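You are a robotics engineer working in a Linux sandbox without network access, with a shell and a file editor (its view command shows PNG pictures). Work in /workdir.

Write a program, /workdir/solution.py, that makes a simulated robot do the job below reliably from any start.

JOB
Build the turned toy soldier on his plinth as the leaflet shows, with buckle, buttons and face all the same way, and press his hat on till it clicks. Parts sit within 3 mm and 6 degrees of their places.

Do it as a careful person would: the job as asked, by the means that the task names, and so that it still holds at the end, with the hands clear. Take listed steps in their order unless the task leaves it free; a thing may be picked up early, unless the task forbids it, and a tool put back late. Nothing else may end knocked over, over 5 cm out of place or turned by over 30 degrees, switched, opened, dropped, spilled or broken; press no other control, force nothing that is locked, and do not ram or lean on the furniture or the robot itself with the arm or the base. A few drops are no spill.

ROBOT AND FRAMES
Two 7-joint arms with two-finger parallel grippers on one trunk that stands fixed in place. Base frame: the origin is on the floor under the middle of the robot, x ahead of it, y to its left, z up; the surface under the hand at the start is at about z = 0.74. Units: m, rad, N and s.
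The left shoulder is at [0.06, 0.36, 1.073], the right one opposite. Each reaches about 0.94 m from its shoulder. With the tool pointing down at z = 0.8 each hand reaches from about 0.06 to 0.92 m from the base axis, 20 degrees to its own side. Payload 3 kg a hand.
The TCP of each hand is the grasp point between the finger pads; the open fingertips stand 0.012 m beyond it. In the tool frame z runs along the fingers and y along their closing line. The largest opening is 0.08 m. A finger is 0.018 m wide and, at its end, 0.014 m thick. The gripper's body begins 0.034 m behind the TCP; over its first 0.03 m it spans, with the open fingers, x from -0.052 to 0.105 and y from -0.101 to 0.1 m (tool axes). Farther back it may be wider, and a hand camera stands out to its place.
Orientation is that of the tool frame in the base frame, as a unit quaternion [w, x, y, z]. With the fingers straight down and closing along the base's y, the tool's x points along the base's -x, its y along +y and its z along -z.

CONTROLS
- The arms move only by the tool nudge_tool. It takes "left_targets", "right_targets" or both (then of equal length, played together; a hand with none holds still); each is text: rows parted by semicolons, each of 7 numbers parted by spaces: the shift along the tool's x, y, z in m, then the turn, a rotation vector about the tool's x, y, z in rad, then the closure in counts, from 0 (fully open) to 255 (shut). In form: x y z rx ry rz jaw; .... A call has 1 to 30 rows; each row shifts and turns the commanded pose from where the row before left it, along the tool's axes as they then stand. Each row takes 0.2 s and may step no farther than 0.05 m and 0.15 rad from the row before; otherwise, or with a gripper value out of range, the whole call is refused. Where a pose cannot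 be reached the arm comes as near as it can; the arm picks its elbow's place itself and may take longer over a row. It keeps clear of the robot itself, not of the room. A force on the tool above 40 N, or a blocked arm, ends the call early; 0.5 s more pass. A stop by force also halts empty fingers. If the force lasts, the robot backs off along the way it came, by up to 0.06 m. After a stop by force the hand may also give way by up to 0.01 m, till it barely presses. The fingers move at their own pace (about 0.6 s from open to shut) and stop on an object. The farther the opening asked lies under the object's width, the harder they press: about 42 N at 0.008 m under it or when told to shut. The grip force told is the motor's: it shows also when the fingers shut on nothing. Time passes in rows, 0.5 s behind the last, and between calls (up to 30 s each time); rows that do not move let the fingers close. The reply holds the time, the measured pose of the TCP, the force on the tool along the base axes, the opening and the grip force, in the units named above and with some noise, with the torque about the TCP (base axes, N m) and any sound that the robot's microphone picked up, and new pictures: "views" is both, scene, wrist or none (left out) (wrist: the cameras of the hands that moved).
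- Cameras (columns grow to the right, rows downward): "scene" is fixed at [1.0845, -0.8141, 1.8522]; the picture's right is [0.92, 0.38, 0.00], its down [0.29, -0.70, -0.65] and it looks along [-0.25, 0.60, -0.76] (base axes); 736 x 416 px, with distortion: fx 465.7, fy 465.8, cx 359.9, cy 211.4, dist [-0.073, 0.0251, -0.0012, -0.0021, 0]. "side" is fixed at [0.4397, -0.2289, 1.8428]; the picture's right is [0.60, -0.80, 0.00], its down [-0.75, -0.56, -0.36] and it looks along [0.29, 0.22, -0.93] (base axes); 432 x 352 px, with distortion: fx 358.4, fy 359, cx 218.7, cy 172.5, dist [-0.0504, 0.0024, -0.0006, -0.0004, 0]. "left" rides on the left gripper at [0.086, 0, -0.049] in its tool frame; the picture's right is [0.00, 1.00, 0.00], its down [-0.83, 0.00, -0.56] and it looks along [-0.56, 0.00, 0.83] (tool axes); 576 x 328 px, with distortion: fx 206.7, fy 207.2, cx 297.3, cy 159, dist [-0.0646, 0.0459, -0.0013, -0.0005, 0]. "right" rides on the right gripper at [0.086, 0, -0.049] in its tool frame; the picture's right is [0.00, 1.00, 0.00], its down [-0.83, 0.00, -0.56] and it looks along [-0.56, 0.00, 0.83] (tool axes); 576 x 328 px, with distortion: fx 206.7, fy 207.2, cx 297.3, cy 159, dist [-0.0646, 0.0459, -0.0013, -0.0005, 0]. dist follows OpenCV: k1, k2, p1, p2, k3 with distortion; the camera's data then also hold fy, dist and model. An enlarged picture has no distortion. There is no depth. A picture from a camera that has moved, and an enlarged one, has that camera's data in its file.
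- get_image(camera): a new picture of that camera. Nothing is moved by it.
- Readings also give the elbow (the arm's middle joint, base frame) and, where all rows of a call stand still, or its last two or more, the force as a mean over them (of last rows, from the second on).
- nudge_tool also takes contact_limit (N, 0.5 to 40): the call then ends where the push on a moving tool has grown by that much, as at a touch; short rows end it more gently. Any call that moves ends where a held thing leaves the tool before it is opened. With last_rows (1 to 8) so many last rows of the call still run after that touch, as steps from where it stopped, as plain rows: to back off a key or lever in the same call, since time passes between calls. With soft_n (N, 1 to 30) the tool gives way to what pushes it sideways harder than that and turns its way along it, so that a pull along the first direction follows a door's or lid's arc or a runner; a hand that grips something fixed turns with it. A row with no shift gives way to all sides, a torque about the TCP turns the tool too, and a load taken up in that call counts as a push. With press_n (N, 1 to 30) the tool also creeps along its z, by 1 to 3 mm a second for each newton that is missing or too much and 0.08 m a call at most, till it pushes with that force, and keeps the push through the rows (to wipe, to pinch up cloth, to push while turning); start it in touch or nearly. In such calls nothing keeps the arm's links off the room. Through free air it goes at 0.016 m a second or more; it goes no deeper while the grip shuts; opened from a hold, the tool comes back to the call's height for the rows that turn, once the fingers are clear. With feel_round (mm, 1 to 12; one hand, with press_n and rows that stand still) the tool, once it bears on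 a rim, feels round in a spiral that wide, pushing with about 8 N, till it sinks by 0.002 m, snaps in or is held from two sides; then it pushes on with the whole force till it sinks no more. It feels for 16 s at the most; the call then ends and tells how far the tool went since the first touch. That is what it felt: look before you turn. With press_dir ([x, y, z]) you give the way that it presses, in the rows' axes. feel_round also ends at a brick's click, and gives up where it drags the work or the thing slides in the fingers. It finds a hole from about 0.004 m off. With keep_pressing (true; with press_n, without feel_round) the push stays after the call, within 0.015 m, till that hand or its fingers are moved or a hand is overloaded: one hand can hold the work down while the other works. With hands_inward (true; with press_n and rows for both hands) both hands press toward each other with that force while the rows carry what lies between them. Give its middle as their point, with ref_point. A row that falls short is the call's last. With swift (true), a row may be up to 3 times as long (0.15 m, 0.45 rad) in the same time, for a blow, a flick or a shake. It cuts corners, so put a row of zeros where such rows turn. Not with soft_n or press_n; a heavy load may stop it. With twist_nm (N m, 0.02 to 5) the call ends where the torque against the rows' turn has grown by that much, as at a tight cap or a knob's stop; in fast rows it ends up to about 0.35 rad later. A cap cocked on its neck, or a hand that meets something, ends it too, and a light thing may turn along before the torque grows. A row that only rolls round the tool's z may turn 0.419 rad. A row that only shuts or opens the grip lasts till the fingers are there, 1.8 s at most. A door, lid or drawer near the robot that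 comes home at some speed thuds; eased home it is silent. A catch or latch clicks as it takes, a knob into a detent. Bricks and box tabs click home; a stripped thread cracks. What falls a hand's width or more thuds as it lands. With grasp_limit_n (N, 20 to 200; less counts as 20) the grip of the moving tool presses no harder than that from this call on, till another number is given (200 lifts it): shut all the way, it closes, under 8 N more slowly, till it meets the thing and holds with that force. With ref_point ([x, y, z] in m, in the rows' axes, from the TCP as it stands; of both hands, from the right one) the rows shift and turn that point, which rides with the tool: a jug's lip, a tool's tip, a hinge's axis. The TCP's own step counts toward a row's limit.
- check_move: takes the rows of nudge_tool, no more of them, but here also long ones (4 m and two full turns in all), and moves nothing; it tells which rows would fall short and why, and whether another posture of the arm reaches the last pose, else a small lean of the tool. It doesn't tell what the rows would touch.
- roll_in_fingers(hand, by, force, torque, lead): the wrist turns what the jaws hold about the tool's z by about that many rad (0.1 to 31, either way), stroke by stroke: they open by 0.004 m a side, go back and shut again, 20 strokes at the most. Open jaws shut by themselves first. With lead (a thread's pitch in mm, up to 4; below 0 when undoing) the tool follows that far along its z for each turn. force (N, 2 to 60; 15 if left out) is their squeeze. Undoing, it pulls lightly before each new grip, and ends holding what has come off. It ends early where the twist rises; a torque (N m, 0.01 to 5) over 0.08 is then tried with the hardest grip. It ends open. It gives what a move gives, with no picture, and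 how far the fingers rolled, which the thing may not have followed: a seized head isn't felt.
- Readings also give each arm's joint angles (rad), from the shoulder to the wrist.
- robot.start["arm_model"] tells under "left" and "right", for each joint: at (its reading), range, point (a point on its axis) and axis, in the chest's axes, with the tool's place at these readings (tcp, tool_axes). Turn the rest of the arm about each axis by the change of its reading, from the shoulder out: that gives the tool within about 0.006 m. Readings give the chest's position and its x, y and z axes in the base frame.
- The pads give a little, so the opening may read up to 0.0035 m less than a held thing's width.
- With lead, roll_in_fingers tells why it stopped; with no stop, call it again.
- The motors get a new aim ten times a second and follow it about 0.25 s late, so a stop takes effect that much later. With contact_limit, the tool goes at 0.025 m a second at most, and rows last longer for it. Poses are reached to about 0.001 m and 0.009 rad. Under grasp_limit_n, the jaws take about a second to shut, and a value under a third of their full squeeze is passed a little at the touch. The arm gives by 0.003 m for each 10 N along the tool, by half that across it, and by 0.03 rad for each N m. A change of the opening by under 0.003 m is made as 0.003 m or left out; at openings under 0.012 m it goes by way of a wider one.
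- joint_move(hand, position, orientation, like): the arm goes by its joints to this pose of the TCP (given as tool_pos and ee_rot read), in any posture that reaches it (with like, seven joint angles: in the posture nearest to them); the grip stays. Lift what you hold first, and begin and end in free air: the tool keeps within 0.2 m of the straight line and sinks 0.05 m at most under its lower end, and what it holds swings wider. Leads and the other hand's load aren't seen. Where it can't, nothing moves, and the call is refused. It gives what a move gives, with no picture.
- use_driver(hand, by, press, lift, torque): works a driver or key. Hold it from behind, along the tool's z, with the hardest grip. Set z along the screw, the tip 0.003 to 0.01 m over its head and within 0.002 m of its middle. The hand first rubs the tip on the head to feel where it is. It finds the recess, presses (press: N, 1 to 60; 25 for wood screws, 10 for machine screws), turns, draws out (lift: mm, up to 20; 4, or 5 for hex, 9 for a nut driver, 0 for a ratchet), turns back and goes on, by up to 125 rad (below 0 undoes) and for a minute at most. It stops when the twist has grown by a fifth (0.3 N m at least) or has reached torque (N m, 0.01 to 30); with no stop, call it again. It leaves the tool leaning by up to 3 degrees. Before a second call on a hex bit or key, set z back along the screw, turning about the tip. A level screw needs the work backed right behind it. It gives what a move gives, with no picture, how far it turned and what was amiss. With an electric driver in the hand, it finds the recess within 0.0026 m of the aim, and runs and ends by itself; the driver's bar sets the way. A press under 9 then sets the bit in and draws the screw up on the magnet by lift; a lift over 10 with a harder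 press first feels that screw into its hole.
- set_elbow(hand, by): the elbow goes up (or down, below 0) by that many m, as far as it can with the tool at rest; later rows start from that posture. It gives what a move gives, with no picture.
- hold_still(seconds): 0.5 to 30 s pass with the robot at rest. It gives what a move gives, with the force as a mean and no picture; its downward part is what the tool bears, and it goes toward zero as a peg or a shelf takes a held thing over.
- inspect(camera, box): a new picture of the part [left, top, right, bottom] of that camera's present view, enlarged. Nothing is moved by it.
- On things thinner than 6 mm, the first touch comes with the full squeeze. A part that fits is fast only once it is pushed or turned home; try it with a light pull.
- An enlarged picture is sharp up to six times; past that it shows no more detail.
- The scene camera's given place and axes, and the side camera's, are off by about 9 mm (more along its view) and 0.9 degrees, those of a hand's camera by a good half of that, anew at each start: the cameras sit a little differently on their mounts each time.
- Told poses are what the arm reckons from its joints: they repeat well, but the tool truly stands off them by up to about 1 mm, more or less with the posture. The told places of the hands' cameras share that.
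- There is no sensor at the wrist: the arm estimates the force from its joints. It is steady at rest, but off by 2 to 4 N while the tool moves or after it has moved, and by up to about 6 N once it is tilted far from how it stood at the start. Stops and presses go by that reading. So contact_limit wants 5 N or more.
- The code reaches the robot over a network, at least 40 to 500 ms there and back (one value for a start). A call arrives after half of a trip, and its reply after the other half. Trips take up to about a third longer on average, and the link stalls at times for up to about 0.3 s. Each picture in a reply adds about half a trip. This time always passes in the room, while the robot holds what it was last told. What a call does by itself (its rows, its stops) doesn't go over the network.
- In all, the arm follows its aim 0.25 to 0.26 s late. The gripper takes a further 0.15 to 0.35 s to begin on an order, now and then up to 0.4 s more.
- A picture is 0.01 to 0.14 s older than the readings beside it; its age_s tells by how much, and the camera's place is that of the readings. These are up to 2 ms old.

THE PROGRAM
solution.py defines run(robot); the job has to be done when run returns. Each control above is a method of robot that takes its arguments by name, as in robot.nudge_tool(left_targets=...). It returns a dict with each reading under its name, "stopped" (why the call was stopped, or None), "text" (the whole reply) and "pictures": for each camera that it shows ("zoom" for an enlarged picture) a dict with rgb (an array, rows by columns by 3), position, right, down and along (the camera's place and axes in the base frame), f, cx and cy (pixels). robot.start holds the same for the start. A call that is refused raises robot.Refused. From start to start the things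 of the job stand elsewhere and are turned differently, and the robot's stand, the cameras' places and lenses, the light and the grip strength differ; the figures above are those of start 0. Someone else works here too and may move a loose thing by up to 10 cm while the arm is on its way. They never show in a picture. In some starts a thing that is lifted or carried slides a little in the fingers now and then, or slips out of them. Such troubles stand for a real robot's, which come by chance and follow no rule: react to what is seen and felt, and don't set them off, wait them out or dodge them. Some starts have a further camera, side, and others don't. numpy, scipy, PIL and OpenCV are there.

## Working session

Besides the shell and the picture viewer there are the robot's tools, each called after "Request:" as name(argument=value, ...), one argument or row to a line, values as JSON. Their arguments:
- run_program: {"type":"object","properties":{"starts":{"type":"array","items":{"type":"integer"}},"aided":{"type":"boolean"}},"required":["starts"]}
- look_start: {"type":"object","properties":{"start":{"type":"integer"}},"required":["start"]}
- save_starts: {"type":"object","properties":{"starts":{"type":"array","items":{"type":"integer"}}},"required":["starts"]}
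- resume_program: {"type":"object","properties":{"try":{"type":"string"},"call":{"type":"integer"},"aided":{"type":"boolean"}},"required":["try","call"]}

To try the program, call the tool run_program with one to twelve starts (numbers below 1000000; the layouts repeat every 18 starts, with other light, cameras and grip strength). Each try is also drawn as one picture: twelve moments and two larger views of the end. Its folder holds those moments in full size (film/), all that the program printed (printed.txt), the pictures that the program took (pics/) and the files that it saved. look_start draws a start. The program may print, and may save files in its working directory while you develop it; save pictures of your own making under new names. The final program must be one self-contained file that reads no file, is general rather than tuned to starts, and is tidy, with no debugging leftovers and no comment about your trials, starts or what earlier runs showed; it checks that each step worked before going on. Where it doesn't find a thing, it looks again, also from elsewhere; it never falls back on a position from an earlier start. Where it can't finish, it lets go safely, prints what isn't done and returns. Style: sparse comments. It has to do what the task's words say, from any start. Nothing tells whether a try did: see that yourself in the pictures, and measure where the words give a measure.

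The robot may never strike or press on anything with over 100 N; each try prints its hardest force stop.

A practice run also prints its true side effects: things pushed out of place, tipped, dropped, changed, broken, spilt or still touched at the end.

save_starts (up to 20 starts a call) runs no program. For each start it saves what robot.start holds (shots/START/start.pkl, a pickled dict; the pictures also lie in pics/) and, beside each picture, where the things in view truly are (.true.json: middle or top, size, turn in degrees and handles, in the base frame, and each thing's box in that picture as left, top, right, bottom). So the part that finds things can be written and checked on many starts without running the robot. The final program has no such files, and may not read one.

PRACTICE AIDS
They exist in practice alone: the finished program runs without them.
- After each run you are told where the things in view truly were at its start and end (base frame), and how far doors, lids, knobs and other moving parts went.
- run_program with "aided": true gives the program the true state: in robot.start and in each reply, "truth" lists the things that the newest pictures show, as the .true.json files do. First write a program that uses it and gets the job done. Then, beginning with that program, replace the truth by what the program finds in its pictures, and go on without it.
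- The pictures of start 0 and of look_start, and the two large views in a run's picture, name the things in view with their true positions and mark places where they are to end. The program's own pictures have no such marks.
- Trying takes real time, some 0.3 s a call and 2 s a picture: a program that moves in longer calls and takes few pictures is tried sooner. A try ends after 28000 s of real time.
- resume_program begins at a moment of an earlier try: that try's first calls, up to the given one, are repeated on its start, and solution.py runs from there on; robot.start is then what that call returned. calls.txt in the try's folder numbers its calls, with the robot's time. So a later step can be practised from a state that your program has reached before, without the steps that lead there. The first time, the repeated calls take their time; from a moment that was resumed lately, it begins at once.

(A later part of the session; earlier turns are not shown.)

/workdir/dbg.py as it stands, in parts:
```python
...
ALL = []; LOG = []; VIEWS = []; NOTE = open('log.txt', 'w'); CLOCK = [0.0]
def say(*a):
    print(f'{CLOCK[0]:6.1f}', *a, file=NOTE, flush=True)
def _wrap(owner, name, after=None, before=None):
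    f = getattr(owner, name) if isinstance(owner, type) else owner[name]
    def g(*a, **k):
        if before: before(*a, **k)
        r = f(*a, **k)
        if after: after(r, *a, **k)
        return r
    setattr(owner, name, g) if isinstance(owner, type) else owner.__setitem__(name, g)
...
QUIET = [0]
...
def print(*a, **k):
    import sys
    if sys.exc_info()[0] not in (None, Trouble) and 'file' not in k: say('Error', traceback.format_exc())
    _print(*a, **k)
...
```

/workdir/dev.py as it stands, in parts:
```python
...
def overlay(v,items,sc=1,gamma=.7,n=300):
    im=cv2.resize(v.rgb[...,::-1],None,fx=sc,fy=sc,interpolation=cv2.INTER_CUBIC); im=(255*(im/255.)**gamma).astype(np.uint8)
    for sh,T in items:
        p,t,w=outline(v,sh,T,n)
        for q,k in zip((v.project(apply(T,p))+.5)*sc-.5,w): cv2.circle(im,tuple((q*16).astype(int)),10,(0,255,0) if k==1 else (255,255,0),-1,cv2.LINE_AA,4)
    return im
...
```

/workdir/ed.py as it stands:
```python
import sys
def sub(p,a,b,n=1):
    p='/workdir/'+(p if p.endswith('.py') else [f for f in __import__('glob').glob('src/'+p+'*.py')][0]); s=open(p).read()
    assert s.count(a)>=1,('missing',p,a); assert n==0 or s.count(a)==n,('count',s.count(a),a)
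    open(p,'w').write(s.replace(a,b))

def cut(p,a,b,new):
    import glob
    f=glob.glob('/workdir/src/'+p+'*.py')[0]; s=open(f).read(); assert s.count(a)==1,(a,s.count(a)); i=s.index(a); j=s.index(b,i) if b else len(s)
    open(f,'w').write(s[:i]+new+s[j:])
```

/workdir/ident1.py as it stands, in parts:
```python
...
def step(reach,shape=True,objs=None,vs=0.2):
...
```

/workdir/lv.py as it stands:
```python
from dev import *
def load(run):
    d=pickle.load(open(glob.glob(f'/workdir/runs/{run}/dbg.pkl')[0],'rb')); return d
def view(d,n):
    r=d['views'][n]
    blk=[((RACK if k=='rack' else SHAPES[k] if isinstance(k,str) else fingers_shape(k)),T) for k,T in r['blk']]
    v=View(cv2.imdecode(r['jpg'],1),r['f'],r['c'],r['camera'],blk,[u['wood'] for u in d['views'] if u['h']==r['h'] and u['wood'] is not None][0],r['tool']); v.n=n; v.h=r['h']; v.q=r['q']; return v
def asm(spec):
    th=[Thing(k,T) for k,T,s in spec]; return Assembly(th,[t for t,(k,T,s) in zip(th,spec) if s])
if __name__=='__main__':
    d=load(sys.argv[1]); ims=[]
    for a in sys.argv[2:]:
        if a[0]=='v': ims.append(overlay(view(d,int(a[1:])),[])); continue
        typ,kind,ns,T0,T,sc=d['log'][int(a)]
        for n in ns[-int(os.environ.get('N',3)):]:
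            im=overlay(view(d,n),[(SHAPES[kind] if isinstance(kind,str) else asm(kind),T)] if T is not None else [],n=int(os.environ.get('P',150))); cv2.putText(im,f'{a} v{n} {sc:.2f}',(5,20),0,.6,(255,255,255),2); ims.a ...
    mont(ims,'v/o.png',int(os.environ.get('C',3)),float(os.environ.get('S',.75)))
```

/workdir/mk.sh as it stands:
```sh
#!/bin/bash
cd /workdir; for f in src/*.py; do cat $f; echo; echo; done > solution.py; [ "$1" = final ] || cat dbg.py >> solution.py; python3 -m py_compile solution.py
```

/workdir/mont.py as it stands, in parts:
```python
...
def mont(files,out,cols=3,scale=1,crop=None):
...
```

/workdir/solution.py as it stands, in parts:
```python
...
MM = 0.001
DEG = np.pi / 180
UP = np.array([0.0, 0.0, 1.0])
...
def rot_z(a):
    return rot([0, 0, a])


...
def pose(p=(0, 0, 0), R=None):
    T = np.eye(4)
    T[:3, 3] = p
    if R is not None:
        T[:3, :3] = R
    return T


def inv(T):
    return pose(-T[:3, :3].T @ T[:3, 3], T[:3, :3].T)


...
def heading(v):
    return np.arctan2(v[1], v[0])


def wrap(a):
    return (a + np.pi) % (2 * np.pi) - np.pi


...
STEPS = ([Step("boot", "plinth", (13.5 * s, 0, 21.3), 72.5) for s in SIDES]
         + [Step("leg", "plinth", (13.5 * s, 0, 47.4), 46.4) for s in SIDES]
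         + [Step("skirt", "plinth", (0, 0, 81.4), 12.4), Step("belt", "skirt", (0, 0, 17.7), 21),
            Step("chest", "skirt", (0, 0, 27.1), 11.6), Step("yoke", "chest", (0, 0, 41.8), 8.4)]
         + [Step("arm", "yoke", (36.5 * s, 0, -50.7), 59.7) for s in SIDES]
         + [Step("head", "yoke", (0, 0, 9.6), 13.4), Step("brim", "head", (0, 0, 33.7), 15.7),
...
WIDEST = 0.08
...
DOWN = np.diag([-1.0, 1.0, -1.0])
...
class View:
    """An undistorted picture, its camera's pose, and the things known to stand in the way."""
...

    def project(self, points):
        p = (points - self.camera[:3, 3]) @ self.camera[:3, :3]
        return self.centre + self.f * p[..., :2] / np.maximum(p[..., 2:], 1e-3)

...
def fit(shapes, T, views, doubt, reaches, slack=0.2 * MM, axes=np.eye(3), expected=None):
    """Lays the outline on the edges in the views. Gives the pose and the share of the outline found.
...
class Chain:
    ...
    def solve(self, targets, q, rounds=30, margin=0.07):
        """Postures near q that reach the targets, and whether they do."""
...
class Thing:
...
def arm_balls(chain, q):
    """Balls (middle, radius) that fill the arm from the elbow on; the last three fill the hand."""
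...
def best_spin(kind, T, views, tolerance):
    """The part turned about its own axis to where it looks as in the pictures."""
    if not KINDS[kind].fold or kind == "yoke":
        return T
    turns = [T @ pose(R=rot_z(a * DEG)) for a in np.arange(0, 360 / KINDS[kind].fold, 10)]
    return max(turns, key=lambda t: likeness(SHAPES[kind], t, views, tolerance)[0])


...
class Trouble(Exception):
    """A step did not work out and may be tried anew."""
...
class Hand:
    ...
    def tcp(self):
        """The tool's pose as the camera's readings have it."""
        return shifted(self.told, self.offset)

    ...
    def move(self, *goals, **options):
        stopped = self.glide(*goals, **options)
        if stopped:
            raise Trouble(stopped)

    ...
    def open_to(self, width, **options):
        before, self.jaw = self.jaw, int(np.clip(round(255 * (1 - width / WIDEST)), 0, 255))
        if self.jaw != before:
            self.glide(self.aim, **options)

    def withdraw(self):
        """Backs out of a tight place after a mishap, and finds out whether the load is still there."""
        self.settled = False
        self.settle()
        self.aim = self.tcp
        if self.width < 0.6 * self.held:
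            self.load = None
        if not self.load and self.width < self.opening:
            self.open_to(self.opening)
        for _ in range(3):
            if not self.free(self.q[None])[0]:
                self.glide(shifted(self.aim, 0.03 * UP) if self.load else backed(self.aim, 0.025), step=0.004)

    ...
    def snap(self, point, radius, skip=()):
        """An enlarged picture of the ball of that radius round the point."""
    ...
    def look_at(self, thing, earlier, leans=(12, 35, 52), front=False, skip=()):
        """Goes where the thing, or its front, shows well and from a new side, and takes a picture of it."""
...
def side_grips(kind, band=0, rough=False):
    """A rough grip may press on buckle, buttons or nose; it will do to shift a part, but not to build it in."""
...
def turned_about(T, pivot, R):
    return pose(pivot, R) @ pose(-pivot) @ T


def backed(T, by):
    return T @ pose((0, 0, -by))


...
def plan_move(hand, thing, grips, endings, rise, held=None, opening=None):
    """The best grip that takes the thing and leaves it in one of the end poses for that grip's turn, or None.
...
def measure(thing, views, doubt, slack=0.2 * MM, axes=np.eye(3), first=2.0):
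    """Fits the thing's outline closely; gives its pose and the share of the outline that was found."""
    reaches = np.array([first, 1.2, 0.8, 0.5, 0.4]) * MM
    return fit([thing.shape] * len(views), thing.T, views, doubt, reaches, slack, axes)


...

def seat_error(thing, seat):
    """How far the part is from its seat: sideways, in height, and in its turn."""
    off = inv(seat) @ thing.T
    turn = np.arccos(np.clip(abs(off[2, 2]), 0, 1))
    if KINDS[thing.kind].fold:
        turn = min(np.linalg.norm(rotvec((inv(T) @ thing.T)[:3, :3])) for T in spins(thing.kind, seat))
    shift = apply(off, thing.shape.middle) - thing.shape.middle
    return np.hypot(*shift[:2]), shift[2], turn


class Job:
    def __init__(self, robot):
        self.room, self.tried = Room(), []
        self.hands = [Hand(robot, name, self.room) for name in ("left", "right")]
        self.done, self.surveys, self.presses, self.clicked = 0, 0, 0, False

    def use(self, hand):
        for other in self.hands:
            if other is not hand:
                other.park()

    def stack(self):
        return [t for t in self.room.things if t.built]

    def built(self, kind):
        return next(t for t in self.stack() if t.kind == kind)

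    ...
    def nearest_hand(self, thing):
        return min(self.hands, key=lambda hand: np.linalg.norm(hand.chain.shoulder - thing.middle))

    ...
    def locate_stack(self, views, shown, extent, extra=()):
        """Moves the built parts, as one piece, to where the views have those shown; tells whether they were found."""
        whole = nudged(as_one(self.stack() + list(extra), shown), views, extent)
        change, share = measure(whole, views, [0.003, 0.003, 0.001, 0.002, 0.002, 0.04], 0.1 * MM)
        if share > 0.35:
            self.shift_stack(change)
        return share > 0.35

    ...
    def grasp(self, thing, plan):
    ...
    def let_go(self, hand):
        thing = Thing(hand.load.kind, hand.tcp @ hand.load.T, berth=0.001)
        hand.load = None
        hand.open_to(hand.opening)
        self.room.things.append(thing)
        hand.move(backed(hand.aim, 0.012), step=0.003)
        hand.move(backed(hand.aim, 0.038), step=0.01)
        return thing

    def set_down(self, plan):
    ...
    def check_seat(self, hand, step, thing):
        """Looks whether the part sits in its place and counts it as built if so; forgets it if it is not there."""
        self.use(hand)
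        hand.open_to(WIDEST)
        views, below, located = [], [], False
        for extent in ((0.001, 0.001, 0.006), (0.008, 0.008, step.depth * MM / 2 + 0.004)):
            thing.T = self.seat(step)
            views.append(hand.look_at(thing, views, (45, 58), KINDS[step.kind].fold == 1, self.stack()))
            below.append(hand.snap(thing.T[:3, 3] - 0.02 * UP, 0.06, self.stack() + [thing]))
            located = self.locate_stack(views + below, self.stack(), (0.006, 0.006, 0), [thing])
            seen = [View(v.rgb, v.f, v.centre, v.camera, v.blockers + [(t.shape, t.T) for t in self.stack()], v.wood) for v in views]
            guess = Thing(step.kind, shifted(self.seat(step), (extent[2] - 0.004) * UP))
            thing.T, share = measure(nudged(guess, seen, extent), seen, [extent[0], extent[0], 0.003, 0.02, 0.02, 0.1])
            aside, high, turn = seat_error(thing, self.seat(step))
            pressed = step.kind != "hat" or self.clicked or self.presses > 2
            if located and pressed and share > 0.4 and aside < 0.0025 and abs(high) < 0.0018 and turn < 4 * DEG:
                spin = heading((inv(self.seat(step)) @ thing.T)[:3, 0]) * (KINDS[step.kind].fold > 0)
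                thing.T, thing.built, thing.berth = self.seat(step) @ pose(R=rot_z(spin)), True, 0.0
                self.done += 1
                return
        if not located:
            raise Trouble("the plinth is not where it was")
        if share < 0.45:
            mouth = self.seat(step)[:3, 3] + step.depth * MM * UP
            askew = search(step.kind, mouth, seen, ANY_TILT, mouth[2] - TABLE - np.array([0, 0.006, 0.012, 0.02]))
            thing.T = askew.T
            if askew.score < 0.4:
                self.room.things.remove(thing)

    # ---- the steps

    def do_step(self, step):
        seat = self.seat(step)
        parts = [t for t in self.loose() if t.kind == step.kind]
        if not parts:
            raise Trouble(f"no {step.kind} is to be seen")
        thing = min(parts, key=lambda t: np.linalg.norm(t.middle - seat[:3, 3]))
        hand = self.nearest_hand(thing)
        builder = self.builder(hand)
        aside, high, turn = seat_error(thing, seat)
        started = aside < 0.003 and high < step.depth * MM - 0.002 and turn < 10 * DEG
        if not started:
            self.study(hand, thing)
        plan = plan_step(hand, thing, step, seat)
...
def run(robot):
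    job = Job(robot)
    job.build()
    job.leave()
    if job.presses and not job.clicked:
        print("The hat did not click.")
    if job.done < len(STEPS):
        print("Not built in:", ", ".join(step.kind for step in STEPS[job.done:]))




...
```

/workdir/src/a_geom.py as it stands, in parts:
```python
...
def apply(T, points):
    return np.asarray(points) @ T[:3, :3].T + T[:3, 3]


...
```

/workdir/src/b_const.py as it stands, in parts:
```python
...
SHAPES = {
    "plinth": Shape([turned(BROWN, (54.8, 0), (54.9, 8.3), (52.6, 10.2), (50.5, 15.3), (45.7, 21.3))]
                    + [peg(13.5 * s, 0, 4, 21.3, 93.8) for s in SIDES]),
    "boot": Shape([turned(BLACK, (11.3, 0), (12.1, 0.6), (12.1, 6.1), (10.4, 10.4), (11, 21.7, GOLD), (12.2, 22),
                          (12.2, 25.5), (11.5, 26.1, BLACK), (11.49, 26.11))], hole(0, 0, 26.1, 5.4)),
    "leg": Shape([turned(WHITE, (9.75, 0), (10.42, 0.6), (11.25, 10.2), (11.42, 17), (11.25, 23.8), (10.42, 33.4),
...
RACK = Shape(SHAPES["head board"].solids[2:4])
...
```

```bash
cd /workdir; cp -r src bak/src021; cat > /tmp/e.py <<'EOF'
from ed import *
sub('c_', '''    def project(self, points):
''', '''    def behind(self, things):
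        """The same view with these things in the way as well."""
        return View(self.rgb, self.f, self.centre, self.camera, self.blockers + [(t.shape, t.T) for t in things], self.wood)

    def project(self, points):
''')
sub('h_', '''            seen = [View(v.rgb, v.f, v.centre, v.camera, v.blockers + [(t.shape, t.T) for t in self.stack()], v.wood) for v in views]
''', '''            seen = [view.behind(self.stack()) for view in views]
''')
sub('h_', '''def seat_error(thing, seat):
''', '''def measure_spin(thing, views):
    """How far a built part has turned about its own axis, and the share of its outline that was found."""
    coarse = best_spin(thing.kind, thing.T, views, 1.2 * MM)
    guesses = [Thing(thing.kind, coarse @ pose(R=rot_z(spin * DEG))) for spin in (0, 3, -3, 7, -7)]
    T, share = max((measure(g, views, [0.001] * 3 + [0.01, 0.01, 0.06], first=1.5) for g in guesses), key=lambda fit: fit[1])
    return heading((inv(thing.T) @ T)[:3, 0]), share


def seat_error(thing, seat):
''')
sub('h_', '''    # ---- the steps
''', '''    # ---- turning the face to the front

    def face_error(self, hand):
        """How far the face is turned from buckle and buttons."""
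        belt, chest, head = (self.built(kind) for kind in ("belt", "chest", "head"))
        self.use(hand)
        hand.open_to(WIDEST)
        face = hand.look_at(head, [], (58, 70), True, self.stack())
        body = hand.snap(chest.T[:3, 3] + 0.015 * UP, 0.035, self.stack())
        if not self.locate_stack([face, body], self.stack(), (0.006, 0.006, 0)):
            raise Trouble("the plinth is not where it was")
        for part, view in ((belt, body), (chest, body), (head, face)):
            spin, share = measure_spin(part, [view.behind(t for t in self.stack() if t is not part)])
            if share < 0.4:
                raise Trouble(f"the {part.kind} does not show well")
            part.T = part.T @ pose(R=rot_z(spin))
        return wrap(heading(head.T[:3, 0]) - heading(belt.T[:3, 0] + chest.T[:3, 0]))

    def turn_hat(self, hand, angle):
        hat = self.built("hat")
        plan = plan_move(hand, hat, side_grips("hat"), partial(seatings, STEPS[-2], hat.T), 0.01)
        if plan is None:
            raise Trouble("no way to take the hat")
        self.grasp(hat, plan)
        self.room.things.append(hat)
        hand.load = None
        hand.move(turned_about(hand.aim, hat.middle, rot_z(angle)))
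        hand.open_to(hand.opening)
        hand.back_off()

    def face_front(self):
        """The head turns freely on its peg, and may have done so under the hat."""
        hand = self.nearest_hand(self.built("plinth"))
        while self.looks < 4 and not self.facing:
            self.looks += 1
            error = self.face_error(hand)
            self.facing = abs(error) < (1 + self.looks) * DEG
            if not self.facing:
                self.turn_hat(hand, -np.clip(error, -0.5, 0.5))

    # ---- the steps
''')
sub('h_', '''        self.room.things.append(thing)
        hand.move(backed(hand.aim, 0.012), step=0.003)
        hand.move(backed(hand.aim, 0.038), step=0.01)
        return thing
''', '''        self.room.things.append(thing)
        hand.back_off()
        return thing
''')
sub('f_', '''    def withdraw(self):
''', '''    def back_off(self):
        self.move(backed(self.aim, 0.012), step=0.003)
        self.move(backed(self.aim, 0.038), step=0.01)

    def withdraw(self):
''')
sub('h_', '''        self.done, self.surveys, self.presses, self.clicked = 0, 0, 0, False
''', '''        self.done, self.surveys, self.presses, self.looks = 0, 0, 0, 0
        self.clicked, self.facing = False, False
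''')
sub('h_', '''    def do_step(self, step):
        seat = self.seat(step)
''', '''    def do_step(self, step):
        if step.kind == "plume":
            self.face_front()
        seat = self.seat(step)
''')
sub('h_', '''    if job.done < len(STEPS):
''', '''    if job.looks and not job.facing:
        print("The face may not look the way of buckle and buttons.")
    if job.done < len(STEPS):
''')
EOF
PYTHONPATH=. python3 /tmp/e.py
cat >> dbg.py <<'EOF'
_wrap(globals(), 'measure_spin', lambda r, th, v: (QUIET.__setitem__(0, 0), LOG.append(('spin', th.kind, [[u.n for u in ALL if u.rgb is v[0].rgb][0]], th.T, th.T @ pose(R=rot_z(r[0])), r[1])), say(f'  spin {len(LOG) - 1} {th.kind} {r[0]/DEG:.1f} share {r[1]:.2f} yaw {heading(th.T[:3,0])/DEG + r[0]/DEG:.1f}')), lambda *a: QUIET.__setitem__(0, 1))
_wrap(Job, 'face_error', lambda r, *a: say(f'  FACE {r/DEG:.1f}'))
EOF
cat > rs.py <<'EOF'
# development: appends a harness that resumes from a stored state
import sys
run, body = sys.argv[1], sys.argv[2]
open('/workdir/solution.py','a').write(f'''
def _run(robot):
    import types
    d = pickle.load(open('/workdir/runs/{run}/dbg.pkl', 'rb')); s = pickle.load(open('/workdir/shots/{run.split("start")[1]}/start.pkl', 'rb'))
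    now = robot.hold_still(seconds=0.5)
    robot.start = {{**s, **{{k: v for k, v in now.items() if k != 'pictures'}}}}
    job = Job(robot); room = job.room
    room.wall = float([l for l in open('/workdir/runs/{run}/log.txt') if ' wall ' in l][0].split()[2])
    room.top = np.array([(.53, room.wall), (.53, room.wall - 1.33), (1.04, room.wall - 1.33), (1.04, room.wall)]); room.brink = room.wall - 1.43
    room.things = [Thing(k, T, built=b, berth=be) for k, T, b, be in d['things']]
    for h, m in zip(job.hands, d['mounts']):
        h.mount = m; h.wood = [u['wood'] for u in d['views'] if u['h'] == h.name and u['wood'] is not None][0]
    for h, o in zip(job.hands, job.hands[::-1]):
        q = h.chain.solve(pose((0.37, 0.34 * h.side, 1.07), DOWN)[None], np.array([[0.3,0.3,0,2,0,0.8,0.3]]))[0]
        o.partner = arm_balls(h.chain, q)[0][0]
        h.parked = np.linalg.norm(h.tcp[:3, 3] - (0.37, 0.34 * h.side, 1.07)) < .01
''' + ''.join('    ' + l + '\n' for l in body.split(';;')))
EOF
./mk.sh; python3 rs.py 021_start62 'room.things = [t for t in room.things if t.kind != "plume"];;job.done = 13;;job.face_front();;h = job.nearest_hand(job.built("plinth"));;job.turn_hat(h, 12*DEG);;job.facing = False; job.looks = 0;;job.face_front();;job.leave()'; python3 -m py_compile solution.py
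cat > t11.py <<'EOF'
from lv import *
for run in sys.argv[1:]:
    d=load(run)
    # the check of the head: last 'measure head' entries
    k=[i for i,e in enumerate(d['log']) if e[0]=='measure' and isinstance(e[1],str) and e[1]=='head'][-1]
    typ,spec,ns,T0,T,sc=d['log'][k-1]
    st=[Thing(kk,T@TT,built=True) for kk,TT,s in spec]
    out=[]
    for kind,n in (('belt',ns[-1]),('chest',ns[-1]),('head',ns[0])):
        p=[t for t in st if t.kind==kind][0]; t0=time.time()
        s,sh=measure_spin(p,[view(d,n).behind(t for t in st if t is not p)])
        out.append(f'{kind} {heading(p.T[:3,0])/DEG:.1f}{s/DEG:+.1f} = {heading(p.T[:3,0])/DEG+s/DEG:.1f} ({sh:.2f})')
    print(run,*out,f'{time.time()-t0:.1f}s')
EOF
cat dev.py | head -20; python3 t11.py 021_start{54,55,57,59,62,64}
```

```text
import pickle,sys,glob,json,os,time,re
for _f in sorted(glob.glob('/workdir/src/*.py')): exec(compile(open(_f).read(),_f,'exec'))
from mont import mont
np.set_printoptions(precision=2,suppress=True,linewidth=170)
KIND={'dowelled plinth':'plinth','boot':'boot','trouser leg':'leg','coat skirt':'skirt','belt':'belt','buttoned chest':'chest','shoulder yoke':'yoke','arm':'arm','painted head':'head','hat brim':'brim','tall hat':'hat','plume':'plume','soldier head board':'head board','soldier body board':'body board'}
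def truth(s):
    seen={}
    for f in glob.glob(f'/workdir/shots/{s%18}/pics/*.true.json'):
        for t in json.load(open(f))['things']: seen[(t['name'],tuple(t['centre']))]=dict(t,kind=KIND[t['name']])
    return list(seen.values())
def truepose(t):
    R=rot_z(t['yaw']*DEG)@rot_x(t['tilt']*DEG); return pose(np.array(t['centre'])-R@[0,0,t['size'][2]/2],R)
def overlay(v,items,sc=1,gamma=.7,n=300):
    im=cv2.resize(v.rgb[...,::-1],None,fx=sc,fy=sc,interpolation=cv2.INTER_CUBIC); im=(255*(im/255.)**gamma).astype(np.uint8)
    for sh,T in items:
        p,t,w=outline(v,sh,T,n)
        for q,k in zip((v.project(apply(T,p))+.5)*sc-.5,w): cv2.circle(im,tuple((q*16).astype(int)),10,(0,255,0) if k==1 else (255,255,0),-1,cv2.LINE_AA,4)
    return im
SURV={int(d.split('start')[-1]):d for d in glob.glob('/workdir/runs/01[12]_start*') if os.path.exists(d+'/data.pkl')}
def survey_views(s):
021_start54 belt -33.0+0.1 = -32.9 (0.84) chest -32.8+0.5 = -32.3 (0.82) head -32.7+153.2 = 120.5 (0.87) 0.6s
021_start55 belt -82.7-2.2 = -84.9 (0.88) chest -82.8-142.9 = -225.7 (0.92) head -83.6+0.2 = -83.5 (0.84) 0.6s
021_start57 belt -49.8-2.0 = -51.9 (0.82) chest -50.5-1.1 = -51.6 (0.83) head -50.8-0.5 = -51.3 (0.77) 0.6s
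021_start59 belt -19.8-2.3 = -22.1 (0.80) chest -20.3-2.6 = -22.9 (0.78) head -19.8+0.2 = -19.6 (0.82) 0.6s
021_start62 belt -17.9-0.3 = -18.2 (0.79) chest -17.7-0.1 = -17.8 (0.83) head -17.7-0.9 = -18.6 (0.82) 0.6s
021_start64 belt -32.6+2.5 = -30.1 (0.78) chest -32.6+126.3 = 93.7 (0.92) head -32.4+0.4 = -32.0 (0.80) 0.6s
```

```bash
cd /workdir; cat > /tmp/e.py <<'EOF'
from ed import *
sub('h_', '''    coarse = best_spin(thing.kind, thing.T, views, 1.2 * MM)
    guesses = [Thing(thing.kind, coarse @ pose(R=rot_z(spin * DEG))) for spin in (0, 3, -3, 7, -7)]
''', '''    guesses = [Thing(thing.kind, thing.T @ pose(R=rot_z(spin * DEG))) for spin in range(-20, 21, 4)]
''')
sub('h_', "abs(error) < (1 + self.looks) * DEG", "abs(error) < (2 + 0.5 * self.looks) * DEG")
sub('h_', "self.turn_hat(hand, -np.clip(error, -0.5, 0.5))", "self.turn_hat(hand, -error)")
EOF
PYTHONPATH=. python3 /tmp/e.py; python3 t11.py 021_start{54,55,57,59,62,64} 019_start1{2,3,4,6,7}
./mk.sh; python3 rs.py 021_start62 'room.things = [t for t in room.things if t.kind != "plume"];;job.done = 13;;job.face_front();;h = job.nearest_hand(job.built("plinth"));;job.turn_hat(h, 12*DEG);;job.facing = False; job.looks = 0;;job.face_front();;job.leave()'; python3 -m py_compile solution.py
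```

```text
021_start54 belt -33.0+0.1 = -33.0 (0.84) chest -32.8+0.6 = -32.2 (0.82) head -32.7-0.3 = -33.0 (0.80) 0.4s
021_start55 belt -82.7-2.2 = -84.9 (0.88) chest -82.8-2.2 = -85.0 (0.87) head -83.6+0.2 = -83.5 (0.84) 0.4s
021_start57 belt -49.8-2.0 = -51.8 (0.82) chest -50.5-1.1 = -51.6 (0.83) head -50.8-0.5 = -51.2 (0.77) 0.4s
021_start59 belt -19.8-2.3 = -22.1 (0.80) chest -20.3-2.2 = -22.5 (0.78) head -19.8+0.2 = -19.6 (0.82) 0.3s
021_start62 belt -17.9-0.4 = -18.3 (0.78) chest -17.7-0.2 = -17.9 (0.83) head -17.7-0.9 = -18.7 (0.81) 0.4s
021_start64 belt -32.6+2.5 = -30.1 (0.78) chest -32.6+2.6 = -30.0 (0.82) head -32.4-0.9 = -33.3 (0.80) 0.4s
019_start12 belt -2.0-0.3 = -2.4 (0.77) chest -2.0-0.1 = -2.1 (0.81) head -2.0-0.2 = -2.3 (0.81) 0.4s
019_start13 belt 179.8+0.8 = 180.5 (0.89) chest 179.8+0.3 = 180.1 (0.84) head 179.8+0.1 = 179.9 (0.83) 0.4s
019_start14 belt -105.9-3.2 = -109.1 (0.86) chest -105.9-0.6 = -106.5 (0.81) head -105.9-0.5 = -106.4 (0.81) 0.4s
019_start16 belt -8.7+1.0 = -7.6 (0.85) chest -8.7+1.3 = -7.3 (0.85) head -8.7+0.0 = -8.7 (0.80) 0.4s
019_start17 belt -80.4-0.4 = -80.8 (0.75) chest -80.4-0.3 = -80.7 (0.82) head -80.4-0.8 = -81.2 (0.79) 0.4s
```

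Request:
resume_program(
  try="021_start62",
  call=889,
)

```text
start 62: the program ran to its end; ended at 1366 s after 73 calls; force stops 0; side effects: none; picture: runs/023_start62/film.png
truly, at the start (base frame, m): dowelled plinth middle [0.646, 0.037, 0.787], turned 161.0 degrees; boot middle [0.567, 0.331, 0.753], turned 170.0 degrees; trouser leg middle [0.627, 0.475, 0.757], turned 178.0 degrees; boot middle [0.78, 0.455, 0.751], turned -178.0 degrees; trouser leg middle [0.747, 0.453, 0.751], turned -2.0 degrees; coat skirt middle [0.758, 0.189, 0.768], turned 19.0 degrees; belt middle [0.646, 0.313, 0.753], turned 140.0 degrees; buttoned chest middle [0.857, 0.16, 0.772], turned 67.0 degrees; shoulder yoke middle [0.865, 0.413, 0.76], turned -177.0 degrees; arm middle [0.882, -0.217, 0.754], turned 105.0 degrees; arm middle [0.887, -0.35, 0.756], turned -57.0 degrees; painted head middle [0.675, -0.189, 0.774], turned -170.0 degrees; hat brim middle [0.684, -0.38, 0.759], turned -78.0 degrees; plume middle [0.73, -0.268, 0.768], turned -149.0 degrees; tall hat middle [0.654, -0.312, 0.766], turned 7.0 degrees; soldier head board middle [0.74, -0.281, 0.758], turned -78.0 degrees
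truly, at the end (base frame, m): dowelled plinth middle [0.643, 0.037, 0.787], turned 162.0 degrees; boot middle [0.656, 0.033, 0.775], turned -131.0 degrees; trouser leg middle [0.631, 0.041, 0.805], turned 149.0 degrees; boot middle [0.631, 0.041, 0.775], turned 94.0 degrees; trouser leg middle [0.657, 0.033, 0.805], turned 12.0 degrees; coat skirt middle [0.644, 0.037, 0.841], turned -18.0 degrees; belt middle [0.643, 0.037, 0.844], turned 161.0 degrees; buttoned chest middle [0.644, 0.037, 0.874], turned -19.0 degrees; shoulder yoke middle [0.644, 0.037, 0.902], turned 161.0 degrees; arm middle [0.609, 0.049, 0.876], turned 57.0 degrees; arm middle [0.679, 0.026, 0.876], turned -117.0 degrees; painted head middle [0.643, 0.037, 0.925], turned -19.0 degrees; hat brim middle [0.643, 0.037, 0.936], turned -58.0 degrees; plume middle [0.73, -0.268, 0.768], turned -149.0 degrees; tall hat middle [0.643, 0.037, 0.956], turned 76.0 degrees
done 13 clock 1366 real 143 cpu 13 views 14
```

```bash
cd /workdir; cut -c1-200 runs/023_start62/log.txt; S=.7 python3 lv.py 023_start62 1 2 3
```

```text
1272.4 face_front
1272.4 face_error
1280.6   measure 0 soldier [0, 1] 0.58 d [-0.6 -0.9 -0.9] r [-0.  -0.   0.6]
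1280.6   spin 1 belt 0.4 share 0.81 yaw -18.6
1280.6   spin 2 chest 0.4 share 0.78 yaw -18.4
1280.6   spin 3 head -3.8 share 0.84 yaw -23.5
1280.6   FACE -5.0
1280.6 turn_hat
1280.6 grasp hat
1285.0   open 49 -> 49.6
1285.0   route 2 0.1s False [[622.0, -1.0, 1004.0], [627.0, 7.0, 1038.0], [645.0, 37.0, 1021.0]]
1288.8   measure 4 hat [2] 0.89 d [-1.1 -0.2  0.4] r [-0.1 -0.1 -0. ]
1288.8   measure 5 hat [2] 0.88 d [-0. -0.  0.] r [-0. -0. -0.]
1290.8   glide {'step': 0.005, 'contact_limit': 9} tcp [642.8  37.4 992.1] miss d [-0.6  0.5  0.7] r [ 0.1 -0.2 -0. ] F [ 0.5 -0.1  0.2] w 49.6
1293.9   homed [-0.5  0.6 -0.3] F [ 0.5 -1.1  1.4]
1295.5   glide {'step': 0.003, 'contact_limit': 7} tcp [643.9  36.8 977.9] miss d [0.1 0.6 0.7] r [ 0.1 -0.2 -0. ] F [ 0.7 -1.3  1. ] w 49.6
1297.3   glide {'step': 0.0012, 'contact_limit': 7} tcp [643.1  36.5 971.2] miss d [-0.1  0.2  0.4] r [ 0.1 -0.2 -0. ] F [ 1.5 -1.2  0.7] w 49.6
1298.3   measure 6 hat [2, 3] 0.91 d [-0.1 -0.   0. ] r [ 0. -0. -0.]
1298.3   measure 7 hat [3] 0.93 d [-0.1 -0.  -0. ] r [ 0. -0. -0.]
1300.2   open 0 -> 41.5
1302.7   open 49 -> 49.3
1305.5 face_error
1309.4   measure 8 soldier [4, 5] 0.65 d [ 0.   0.3 -0.2] r [ 0.  0. -0.]
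1309.4   spin 9 belt 0.1 share 0.80 yaw -18.6
1309.4   spin 10 chest 0.2 share 0.78 yaw -18.2
1309.4   spin 11 head 4.9 share 0.84 yaw -18.7
1309.4   FACE -0.3
1309.4 turn_hat
1309.4 grasp hat
1314.0   open 49 -> 49.0
1316.4   measure 12 hat [6] 0.85 d [ 0.2 -0.1 -0.1] r [-0.1  0.   0. ]
1316.4   measure 13 hat [6] 0.85 d [ 0. -0.  0.] r [-0.  0.  0.]
1318.3   glide {'step': 0.005, 'contact_limit': 9} tcp [643.3  37.2 991.3] miss d [-0.2  0.2  0.1] r [ 0.1 -0.2 -0. ] F [-0.1 -0.2  0.4] w 49.0
1319.1   homed [-0.2  0.1  0.5] F [-0.2 -0.3  0.4]
1320.7   glide {'step': 0.003, 'contact_limit': 7} tcp [643.4  36.5 977.2] miss d [-0.3 -0.5  0.5] r [ 0.1 -0.2 -0. ] F [-0.2 -0.6  1.3] w 49.0
1322.5   glide {'step': 0.0012, 'contact_limit': 7} tcp [644.   37.2 971.4] miss d [ 0.2 -0.3  0.7] r [ 0.1 -0.2 -0. ] F [0.6 0.4 0.2] w 49.0
1323.5   measure 14 hat [6, 7] 0.90 d [-0.2 -0.2  0.1] r [ 0. -0.  0.]
1323.5   measure 15 hat [7] 0.92 d [-0.2 -0.2  0. ] r [ 0. -0. -0.]
1325.4   open 0 -> 40.9
1327.8   open 49 -> 49.0
1330.7 face_front
1330.7 face_error
1334.7   measure 16 soldier [8, 9] 0.63 d [-0.  -0.2 -0.1] r [0.  0.  0.3]
1334.7   spin 17 belt -0.4 share 0.79 yaw -18.7
1334.7   spin 18 chest -1.0 share 0.78 yaw -18.8
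1334.7   spin 19 head 11.9 share 0.83 yaw -6.4
1334.7   FACE 12.4
1334.7 turn_hat
1334.7 grasp hat
1339.2   open 49 -> 49.0
1341.7   measure 20 hat [10] 0.85 d [0.3 0.1 0.3] r [-0.1  0.   0. ]
1341.7   measure 21 hat [10] 0.85 d [ 0. -0.  0.] r [-0. -0.  0.]
1343.6   glide {'step': 0.005, 'contact_limit': 9} tcp [643.5  36.6 991.1] miss d [-0.2 -0.1 -0.3] r [ 0.2 -0.   0.1] F [-0.5  0.3  0.3] w 49.0
1344.4   homed [-0.2 -0.1 -0. ] F [-0.4  0.3  0.3]
1346.0   glide {'step': 0.003, 'contact_limit': 7} tcp [643.4  36.9 977.4] miss d [-0.5  0.1 -0.1] r [ 0.2 -0.   0.1] F [1.6 0.1 0.8] w 49.0
1347.6   glide {'step': 0.0012, 'contact_limit': 7} tcp [643.6  36.4 971.6] miss d [-0.6 -0.2  0.1] r [ 0.2 -0.   0.1] F [-0.1 -0.6  0.3] w 49.0
1348.6   measure 22 hat [10, 11] 0.89 d [-0.1 -0.1 -0.1] r [ 0.1 -0.  -0. ]
1348.6   measure 23 hat [11] 0.93 d [-0.1 -0.1 -0. ] r [ 0. -0. -0.]
1350.5   open 0 -> 41.5
1353.2   open 49 -> 49.3
1356.0 face_error
1359.9   measure 24 soldier [12, 13] 0.65 d [0.2 0.1 0. ] r [ 0.  -0.1 -0.1]
1359.9   spin 25 belt 0.2 share 0.82 yaw -18.6
1359.9   spin 26 chest 0.5 share 0.78 yaw -18.4
1359.9   spin 27 head -12.5 share 0.83 yaw -19.0
1359.9   FACE -0.4
1359.9 leave
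1359.9 free_hands
```

View /workdir/v/o.png

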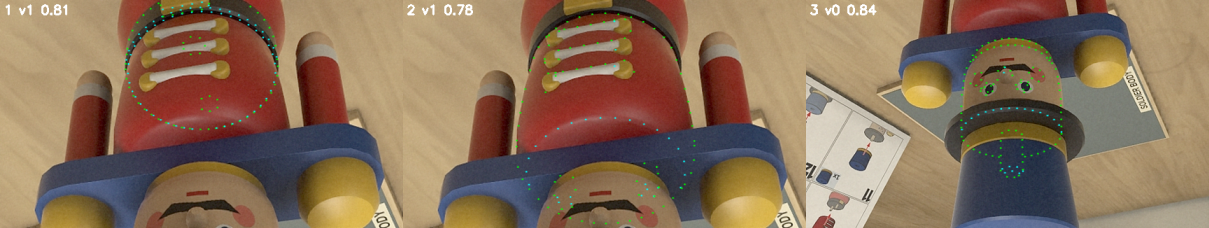

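```bash
cd /workdir; cat > /tmp/e.py <<'EOF'
from ed import *
sub('h_', "body = hand.snap(chest.T[:3, 3] + 0.015 * UP, 0.035, self.stack())", "body = hand.snap(apply(chest.T, (0, -0.015, 0.01)), 0.035, self.stack())")
EOF
PYTHONPATH=. python3 /tmp/e.py; ./mk.sh; sed -n '/do_step plume/,$p' runs/021_start57/log.txt | cut -c1-170 | head -40
```

```text
1206.2 do_step plume
1206.2 study plume
1206.2   route 2 0.1s False [[712.0, -8.0, 1037.0], [727.0, -76.0, 1024.0], [785.0, -346.0, 822.0]]
1211.0   pin 187 plume [204] 0.76 [ 778.7 -347.3  756.5] tilt 88.0 yaw 142.9
1217.0   pin 188 plume [204, 205] 0.74 [ 778.5 -347.   756.8] tilt 86.6 yaw 144.1
1217.0 PLAN right plume cost 1.10 rough False w 16 open 23 toolz [-0.04, 0.1, -0.99] -> [-0.14, 0.99, -0.0] end [731.3 -18.3 961.8]
1217.0 grasp plume
1219.8   open 23 -> 23.2
1222.4   measure 189 plume [206] 0.82 d [ 0.1 -0.1  0.5] r [ 0.1 -0.1 -0.1]
1222.4   measure 190 plume [206] 0.83 d [-0. -0.  0.] r [-0. -0. -0.]
1224.3   glide {'step': 0.005, 'contact_limit': 9} tcp [ 783.4 -346.6  789.7] miss d [ 0.7 -0.5  3.2] r [-0.  -0.4  0.1] F [-4.3 -1.   6. ] w 22.7
1227.5   homed [ 0.6 -0.5  2.9] F [-6.  -2.8 16.3]
1228.6   STOP right stopped in row 3 (right hand): the force on the tool changed by as much as was asked; the 
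1228.6   glide {'step': 0.003, 'contact_limit': 7} tcp [ 782.9 -346.9  789.5] miss d [ 2.6 -3.8 26.4] r [-0.1 -0.8 -0.2] F [-1.7 -1.2  2.6] w 23.2
1228.6 TROUBLE stopped in row 3 (right hand): the force on the tool changed by as much as was asked; the commanded pose now lies on the row's line, as far along as the to
1228.6 regain
1228.6 free_hands
1231.7 scan
1250.6 find_plinth
1250.6 take_stock
1250.6   wall 0.6320000000000013 
      leaflet 0.66 [1028.4   -5.1  864.7] tilt 3 
      head board 0.67 [ 721.6 -334.8  757.6] tilt 0 
      body board 0.61 [730.8 296.3 744.2] tilt 0 
      plinth 1.00 [731.2 -18.6 786.5] tilt 0 
      plume 0.74 [ 778.7 -347.1  756.3] tilt 86
1250.6 do_step plume
1250.6 study plume
1260.4   pin 191 plume [219] 0.73 [ 778.8 -347.1  756.5] tilt 86.3 yaw 143.6
1267.5   pin 192 plume [219, 220] 0.70 [ 778.6 -347.1  756.8] tilt 86.7 yaw 143.4
1267.5 PLAN right plume cost 2.27 rough False w 16 open 23 toolz [0.11, -0.01, -0.99] -> [0.62, -0.78, 0.0] end [731.3 -18.3 961.8]
1267.5 grasp plume
1270.4   open 23 -> 23.0
1270.4   route 2 0.3s False [[780.0, -346.0, 832.0], [775.0, -345.0, 849.0], [773.0, -344.0, 816.0]]
1281.6   measure 193 plume [221] 0.72 d [0.1 0.1 0.6] r [-0.6  0.4 -0.1]
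1281.6   measure 194 plume [221] 0.72 d [0. 0. 0.] r [-0.1  0.1 -0. ]
1283.5   glide {'step': 0.005, 'contact_limit': 9} tcp [ 777.9 -344.8  785.7] miss d [ 0.8 -0.4 -0.8] r [-0.1 -0.2 -0.2] F [-0.3  1.2  0.2] w 23.0
1286.7   homed [ 0.6 -0.2  0.3] F [0.7 1.1 0. ]
1288.3   glide {'step': 0.003, 'contact_limit': 7} tcp [ 778.5 -344.1  772.5] miss d [ 0.2  0.3 -0.3] r [-0.1 -0.2 -0.2] F [-1.3 -0.4  1.8] w 23.0
1289.9   glide {'step': 0.0012, 'contact_limit': 7} tcp [ 778.9 -344.8  766.6] miss d [-0.1  0.2 -0.3] r [-0.1 -0.2 -0.2] F [-1.3 -1.3  1.7] w 23.0
```

```bash
cd /workdir; grep -n "head board" runs/021_start57/log.txt; cat > t12.py <<'EOF'
from lv import *
d=load(sys.argv[1]); ims=[]
for n in sys.argv[2:]:
    v=view(d,int(n)); T=[T for sh,T in v.blockers if sh is RACK][0]; v.blockers=[b for b in v.blockers if b[0] is not RACK]
    ims.append(overlay(v,[(RACK,T)],n=900))
mont(ims,'v/o.png',3,.8)
EOF
python3 t12.py 021_start57 204 205 206 219 220 221
```

```text
13:      head board 0.67 [ 741.4 -308.3  757.6] tilt 0 
303:      head board 0.67 [ 741.2 -308.3  757.7] tilt 0 
422:      head board 0.67 [ 723.3 -330.2  757.6] tilt 0 
626:      head board 0.67 [ 721.6 -334.8  757.6] tilt 0 
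```

View /workdir/v/o.png

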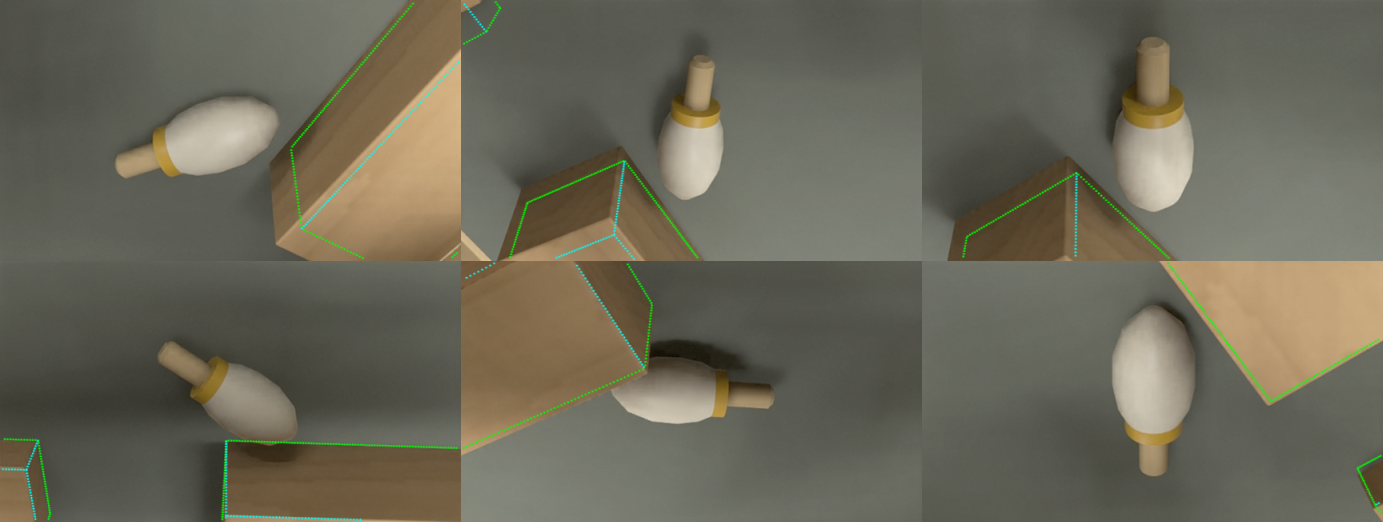

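```bash
cd /workdir; cat > t13.py <<'EOF'
from lv import *
out=[]
for f in sorted(glob.glob('runs/019*')+glob.glob('runs/021*')):
    d=load(f[5:]); row=[]
    for typ,kind,ns,T0,T,sc in d['log']:
        if typ=='pin' and T is not None and sc>.25:
            m=SHAPES[kind].middle; e=np.linalg.norm((apply(T,m)-apply(T0,m)))*1e3; out.append(e)
            if e>4: row.append(f'{kind} {e:.0f}')
    print(f,row)
print(np.percentile(out,[50,90,95,99]))
EOF
python3 t13.py; grep -h "board" runs/019*/log.txt runs/021*/log.txt | awk '{print $1,$3,$4,$5,$6}' | tr '\n' '|' | cut -c1-3000
```

```text
runs/019_start12 ['arm 4', 'arm 7', 'head 4', 'brim 15']
runs/019_start13 ['arm 7', 'brim 17', 'plume 9']
runs/019_start14 ['leg 6', 'arm 12', 'arm 6', 'arm 4', 'head 4', 'head 4', 'brim 6', 'hat 13']
runs/019_start15 ['plume 8']
runs/019_start16 ['boot 14', 'yoke 5', 'arm 5', 'arm 7', 'arm 5', 'brim 14', 'plume 10']
runs/019_start17 ['boot 6', 'boot 10', 'leg 9', 'leg 6', 'brim 17']
runs/021_start54 ['chest 9', 'arm 6', 'arm 6', 'brim 18']
runs/021_start55 ['boot 4', 'arm 6', 'arm 8', 'arm 6', 'arm 22', 'brim 15']
runs/021_start57 ['boot 13', 'arm 5', 'arm 5', 'arm 17', 'head 4', 'brim 13', 'hat 5', 'plume 14']
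runs/021_start59 ['leg 7', 'leg 7', 'skirt 8', 'yoke 7', 'arm 7', 'arm 8', 'arm 4', 'arm 5', 'brim 17', 'plume 4']
runs/021_start62 ['boot 5', 'boot 6', 'boot 4', 'leg 8', 'belt 5', 'chest 7', 'yoke 5', 'arm 6', 'arm 9', 'arm 6', 'head 4', 'brim 9', 'hat 12']
runs/021_start64 ['arm 11', 'arm 5', 'arm 7', 'head 4', 'hat 12']
[ 0.72  5.75  8.6  16.78]
head 0.61 [ 740.2 -208.1|body 0.56 [763.4 340.4 744.3]|head 0.61 [ 742.4 -207.9|body 0.56 [763.2 340.6 744.2]|body 0.61 [742.3 255.2 744.5]|head 0.64 [ 741. -306.6|body 0.61 [742.2 254.6 744.3]|head 0.64 [ 740.6 -307.5|body 0.61 [742.4 255.1 744.3]|head 0.64 [ 742.3 -307.3|body 0.53 [752.3 272.2 744.9]|head 0.58 [ 756.6 -314.4|body 0.53 [754.7 271.6 744.7]|head 0.58 [ 756.3 -314.3|body 0.53 [755. 272.2 744.7]|head 0.58 [ 758.5 -315.|body 0.53 [754.8 272.2 744.7]|head 0.58 [ 758.2 -314.7|body 0.53 [754.8 271.5 744.5]|head 0.58 [ 757.6 -314.4|body 0.53 [754.8 272.2 744.5]|head 0.58 [ 757.7 -316.3|body 0.53 [754.9 271.8 744.5]|head 0.58 [ 758.3 -315.6|head 0.56 [ 757.9 -281.|body 0.51 [746.9 295.3 744.2]|head 0.56 [ 757.2 -280.8|body 0.51 [746.7 295. 744.1]|head 0.56 [ 758.7 -281.1|body 0.51 [746.7 295.3 744.|head 0.56 [ 757.9 -280.9|body 0.51 [746.9 295.3 743.8]|head 0.56 [ 757.4 -280.9|body 0.51 [746.5 295.1 743.8]|head 0.56 [ 759. -281.1|body 0.51 [747.1 294.9 743.6]|head 0.56 [ 757.8 -281.2|body 0.51 [747.2 295.3 743.5]|head 0.56 [ 757.3 -280.7|body 0.51 [746.7 295.1 743.5]|head 0.56 [ 759.2 -281.|body 0.51 [747. 295.6 743.4]|head 0.56 [ 758.4 -281.2|body 0.51 [747.2 295.3 743.3]|head 0.56 [ 757.7 -280.8|body 0.51 [746.6 295.2 743.3]|head 0.56 [ 759.4 -281.3|body 0.51 [747.3 295.1 743.2]|body 0.57 [727.7 256.1 744.|head 0.61 [ 752.1 -308.5|body 0.57 [727.9 254.4 743.7]|head 0.61 [ 751.7 -308.4|head 0.52 [ 752.9 -234.3|body 0.50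 [746.2 349.9 744.4]|head 0.52 [ 754.8 -234.1|body 0.50 [746.1 350. 744.2]|head 0.52 [ 755.2 -234.7|body 0.50 [746.4 349.8 744.1]|head 0.52 [ 755. -234.3|body 0.50 [746.3 349.7 744.|head 0.52 [ 754.4 -234.|body 0.50 [746.3 350. 743.9]|body 0.74 [742.3 303.1 744.6]|head 0.67 [ 737.9 -260.2|body 0.74 [742.4 303.1 744.5]|head 0.67 [ 738. -260.2|body 0.69 [721.2 260.3 744.|head 0.65 [ 742.5 -309.8|head 0.67 [ 741.4 -308.3|body 0.61 [731. 296.2 744.1]|head 0.67 [ 741.2 -308.3|body 0.61 [730.9 296.5 744.1]|head 0.67 [ 723.3 -330.2|body 0.61 [731. 296.4 744.2]|head 0.67 [ 721.6 -334.8|body 0.61 [730.8 296.3 744.2]|head 0.57 [ 748.8 -304.2|body 0.61 [746.5 235.4 744.4]|head 0.57 [ 748.6 -304.1|body 0.61 [746.6 235.3 744.3]|body 0.50 [762.3 299.5 743.9]|head 0.59 [ 743.8 -281.9|body 0.50 [762.4 299.5 743.9]|head 0.59 [ 744. -281.4|head 0.60 [ 753.6 -429.4|body 0.62 [739.7 151.7 745.|
```

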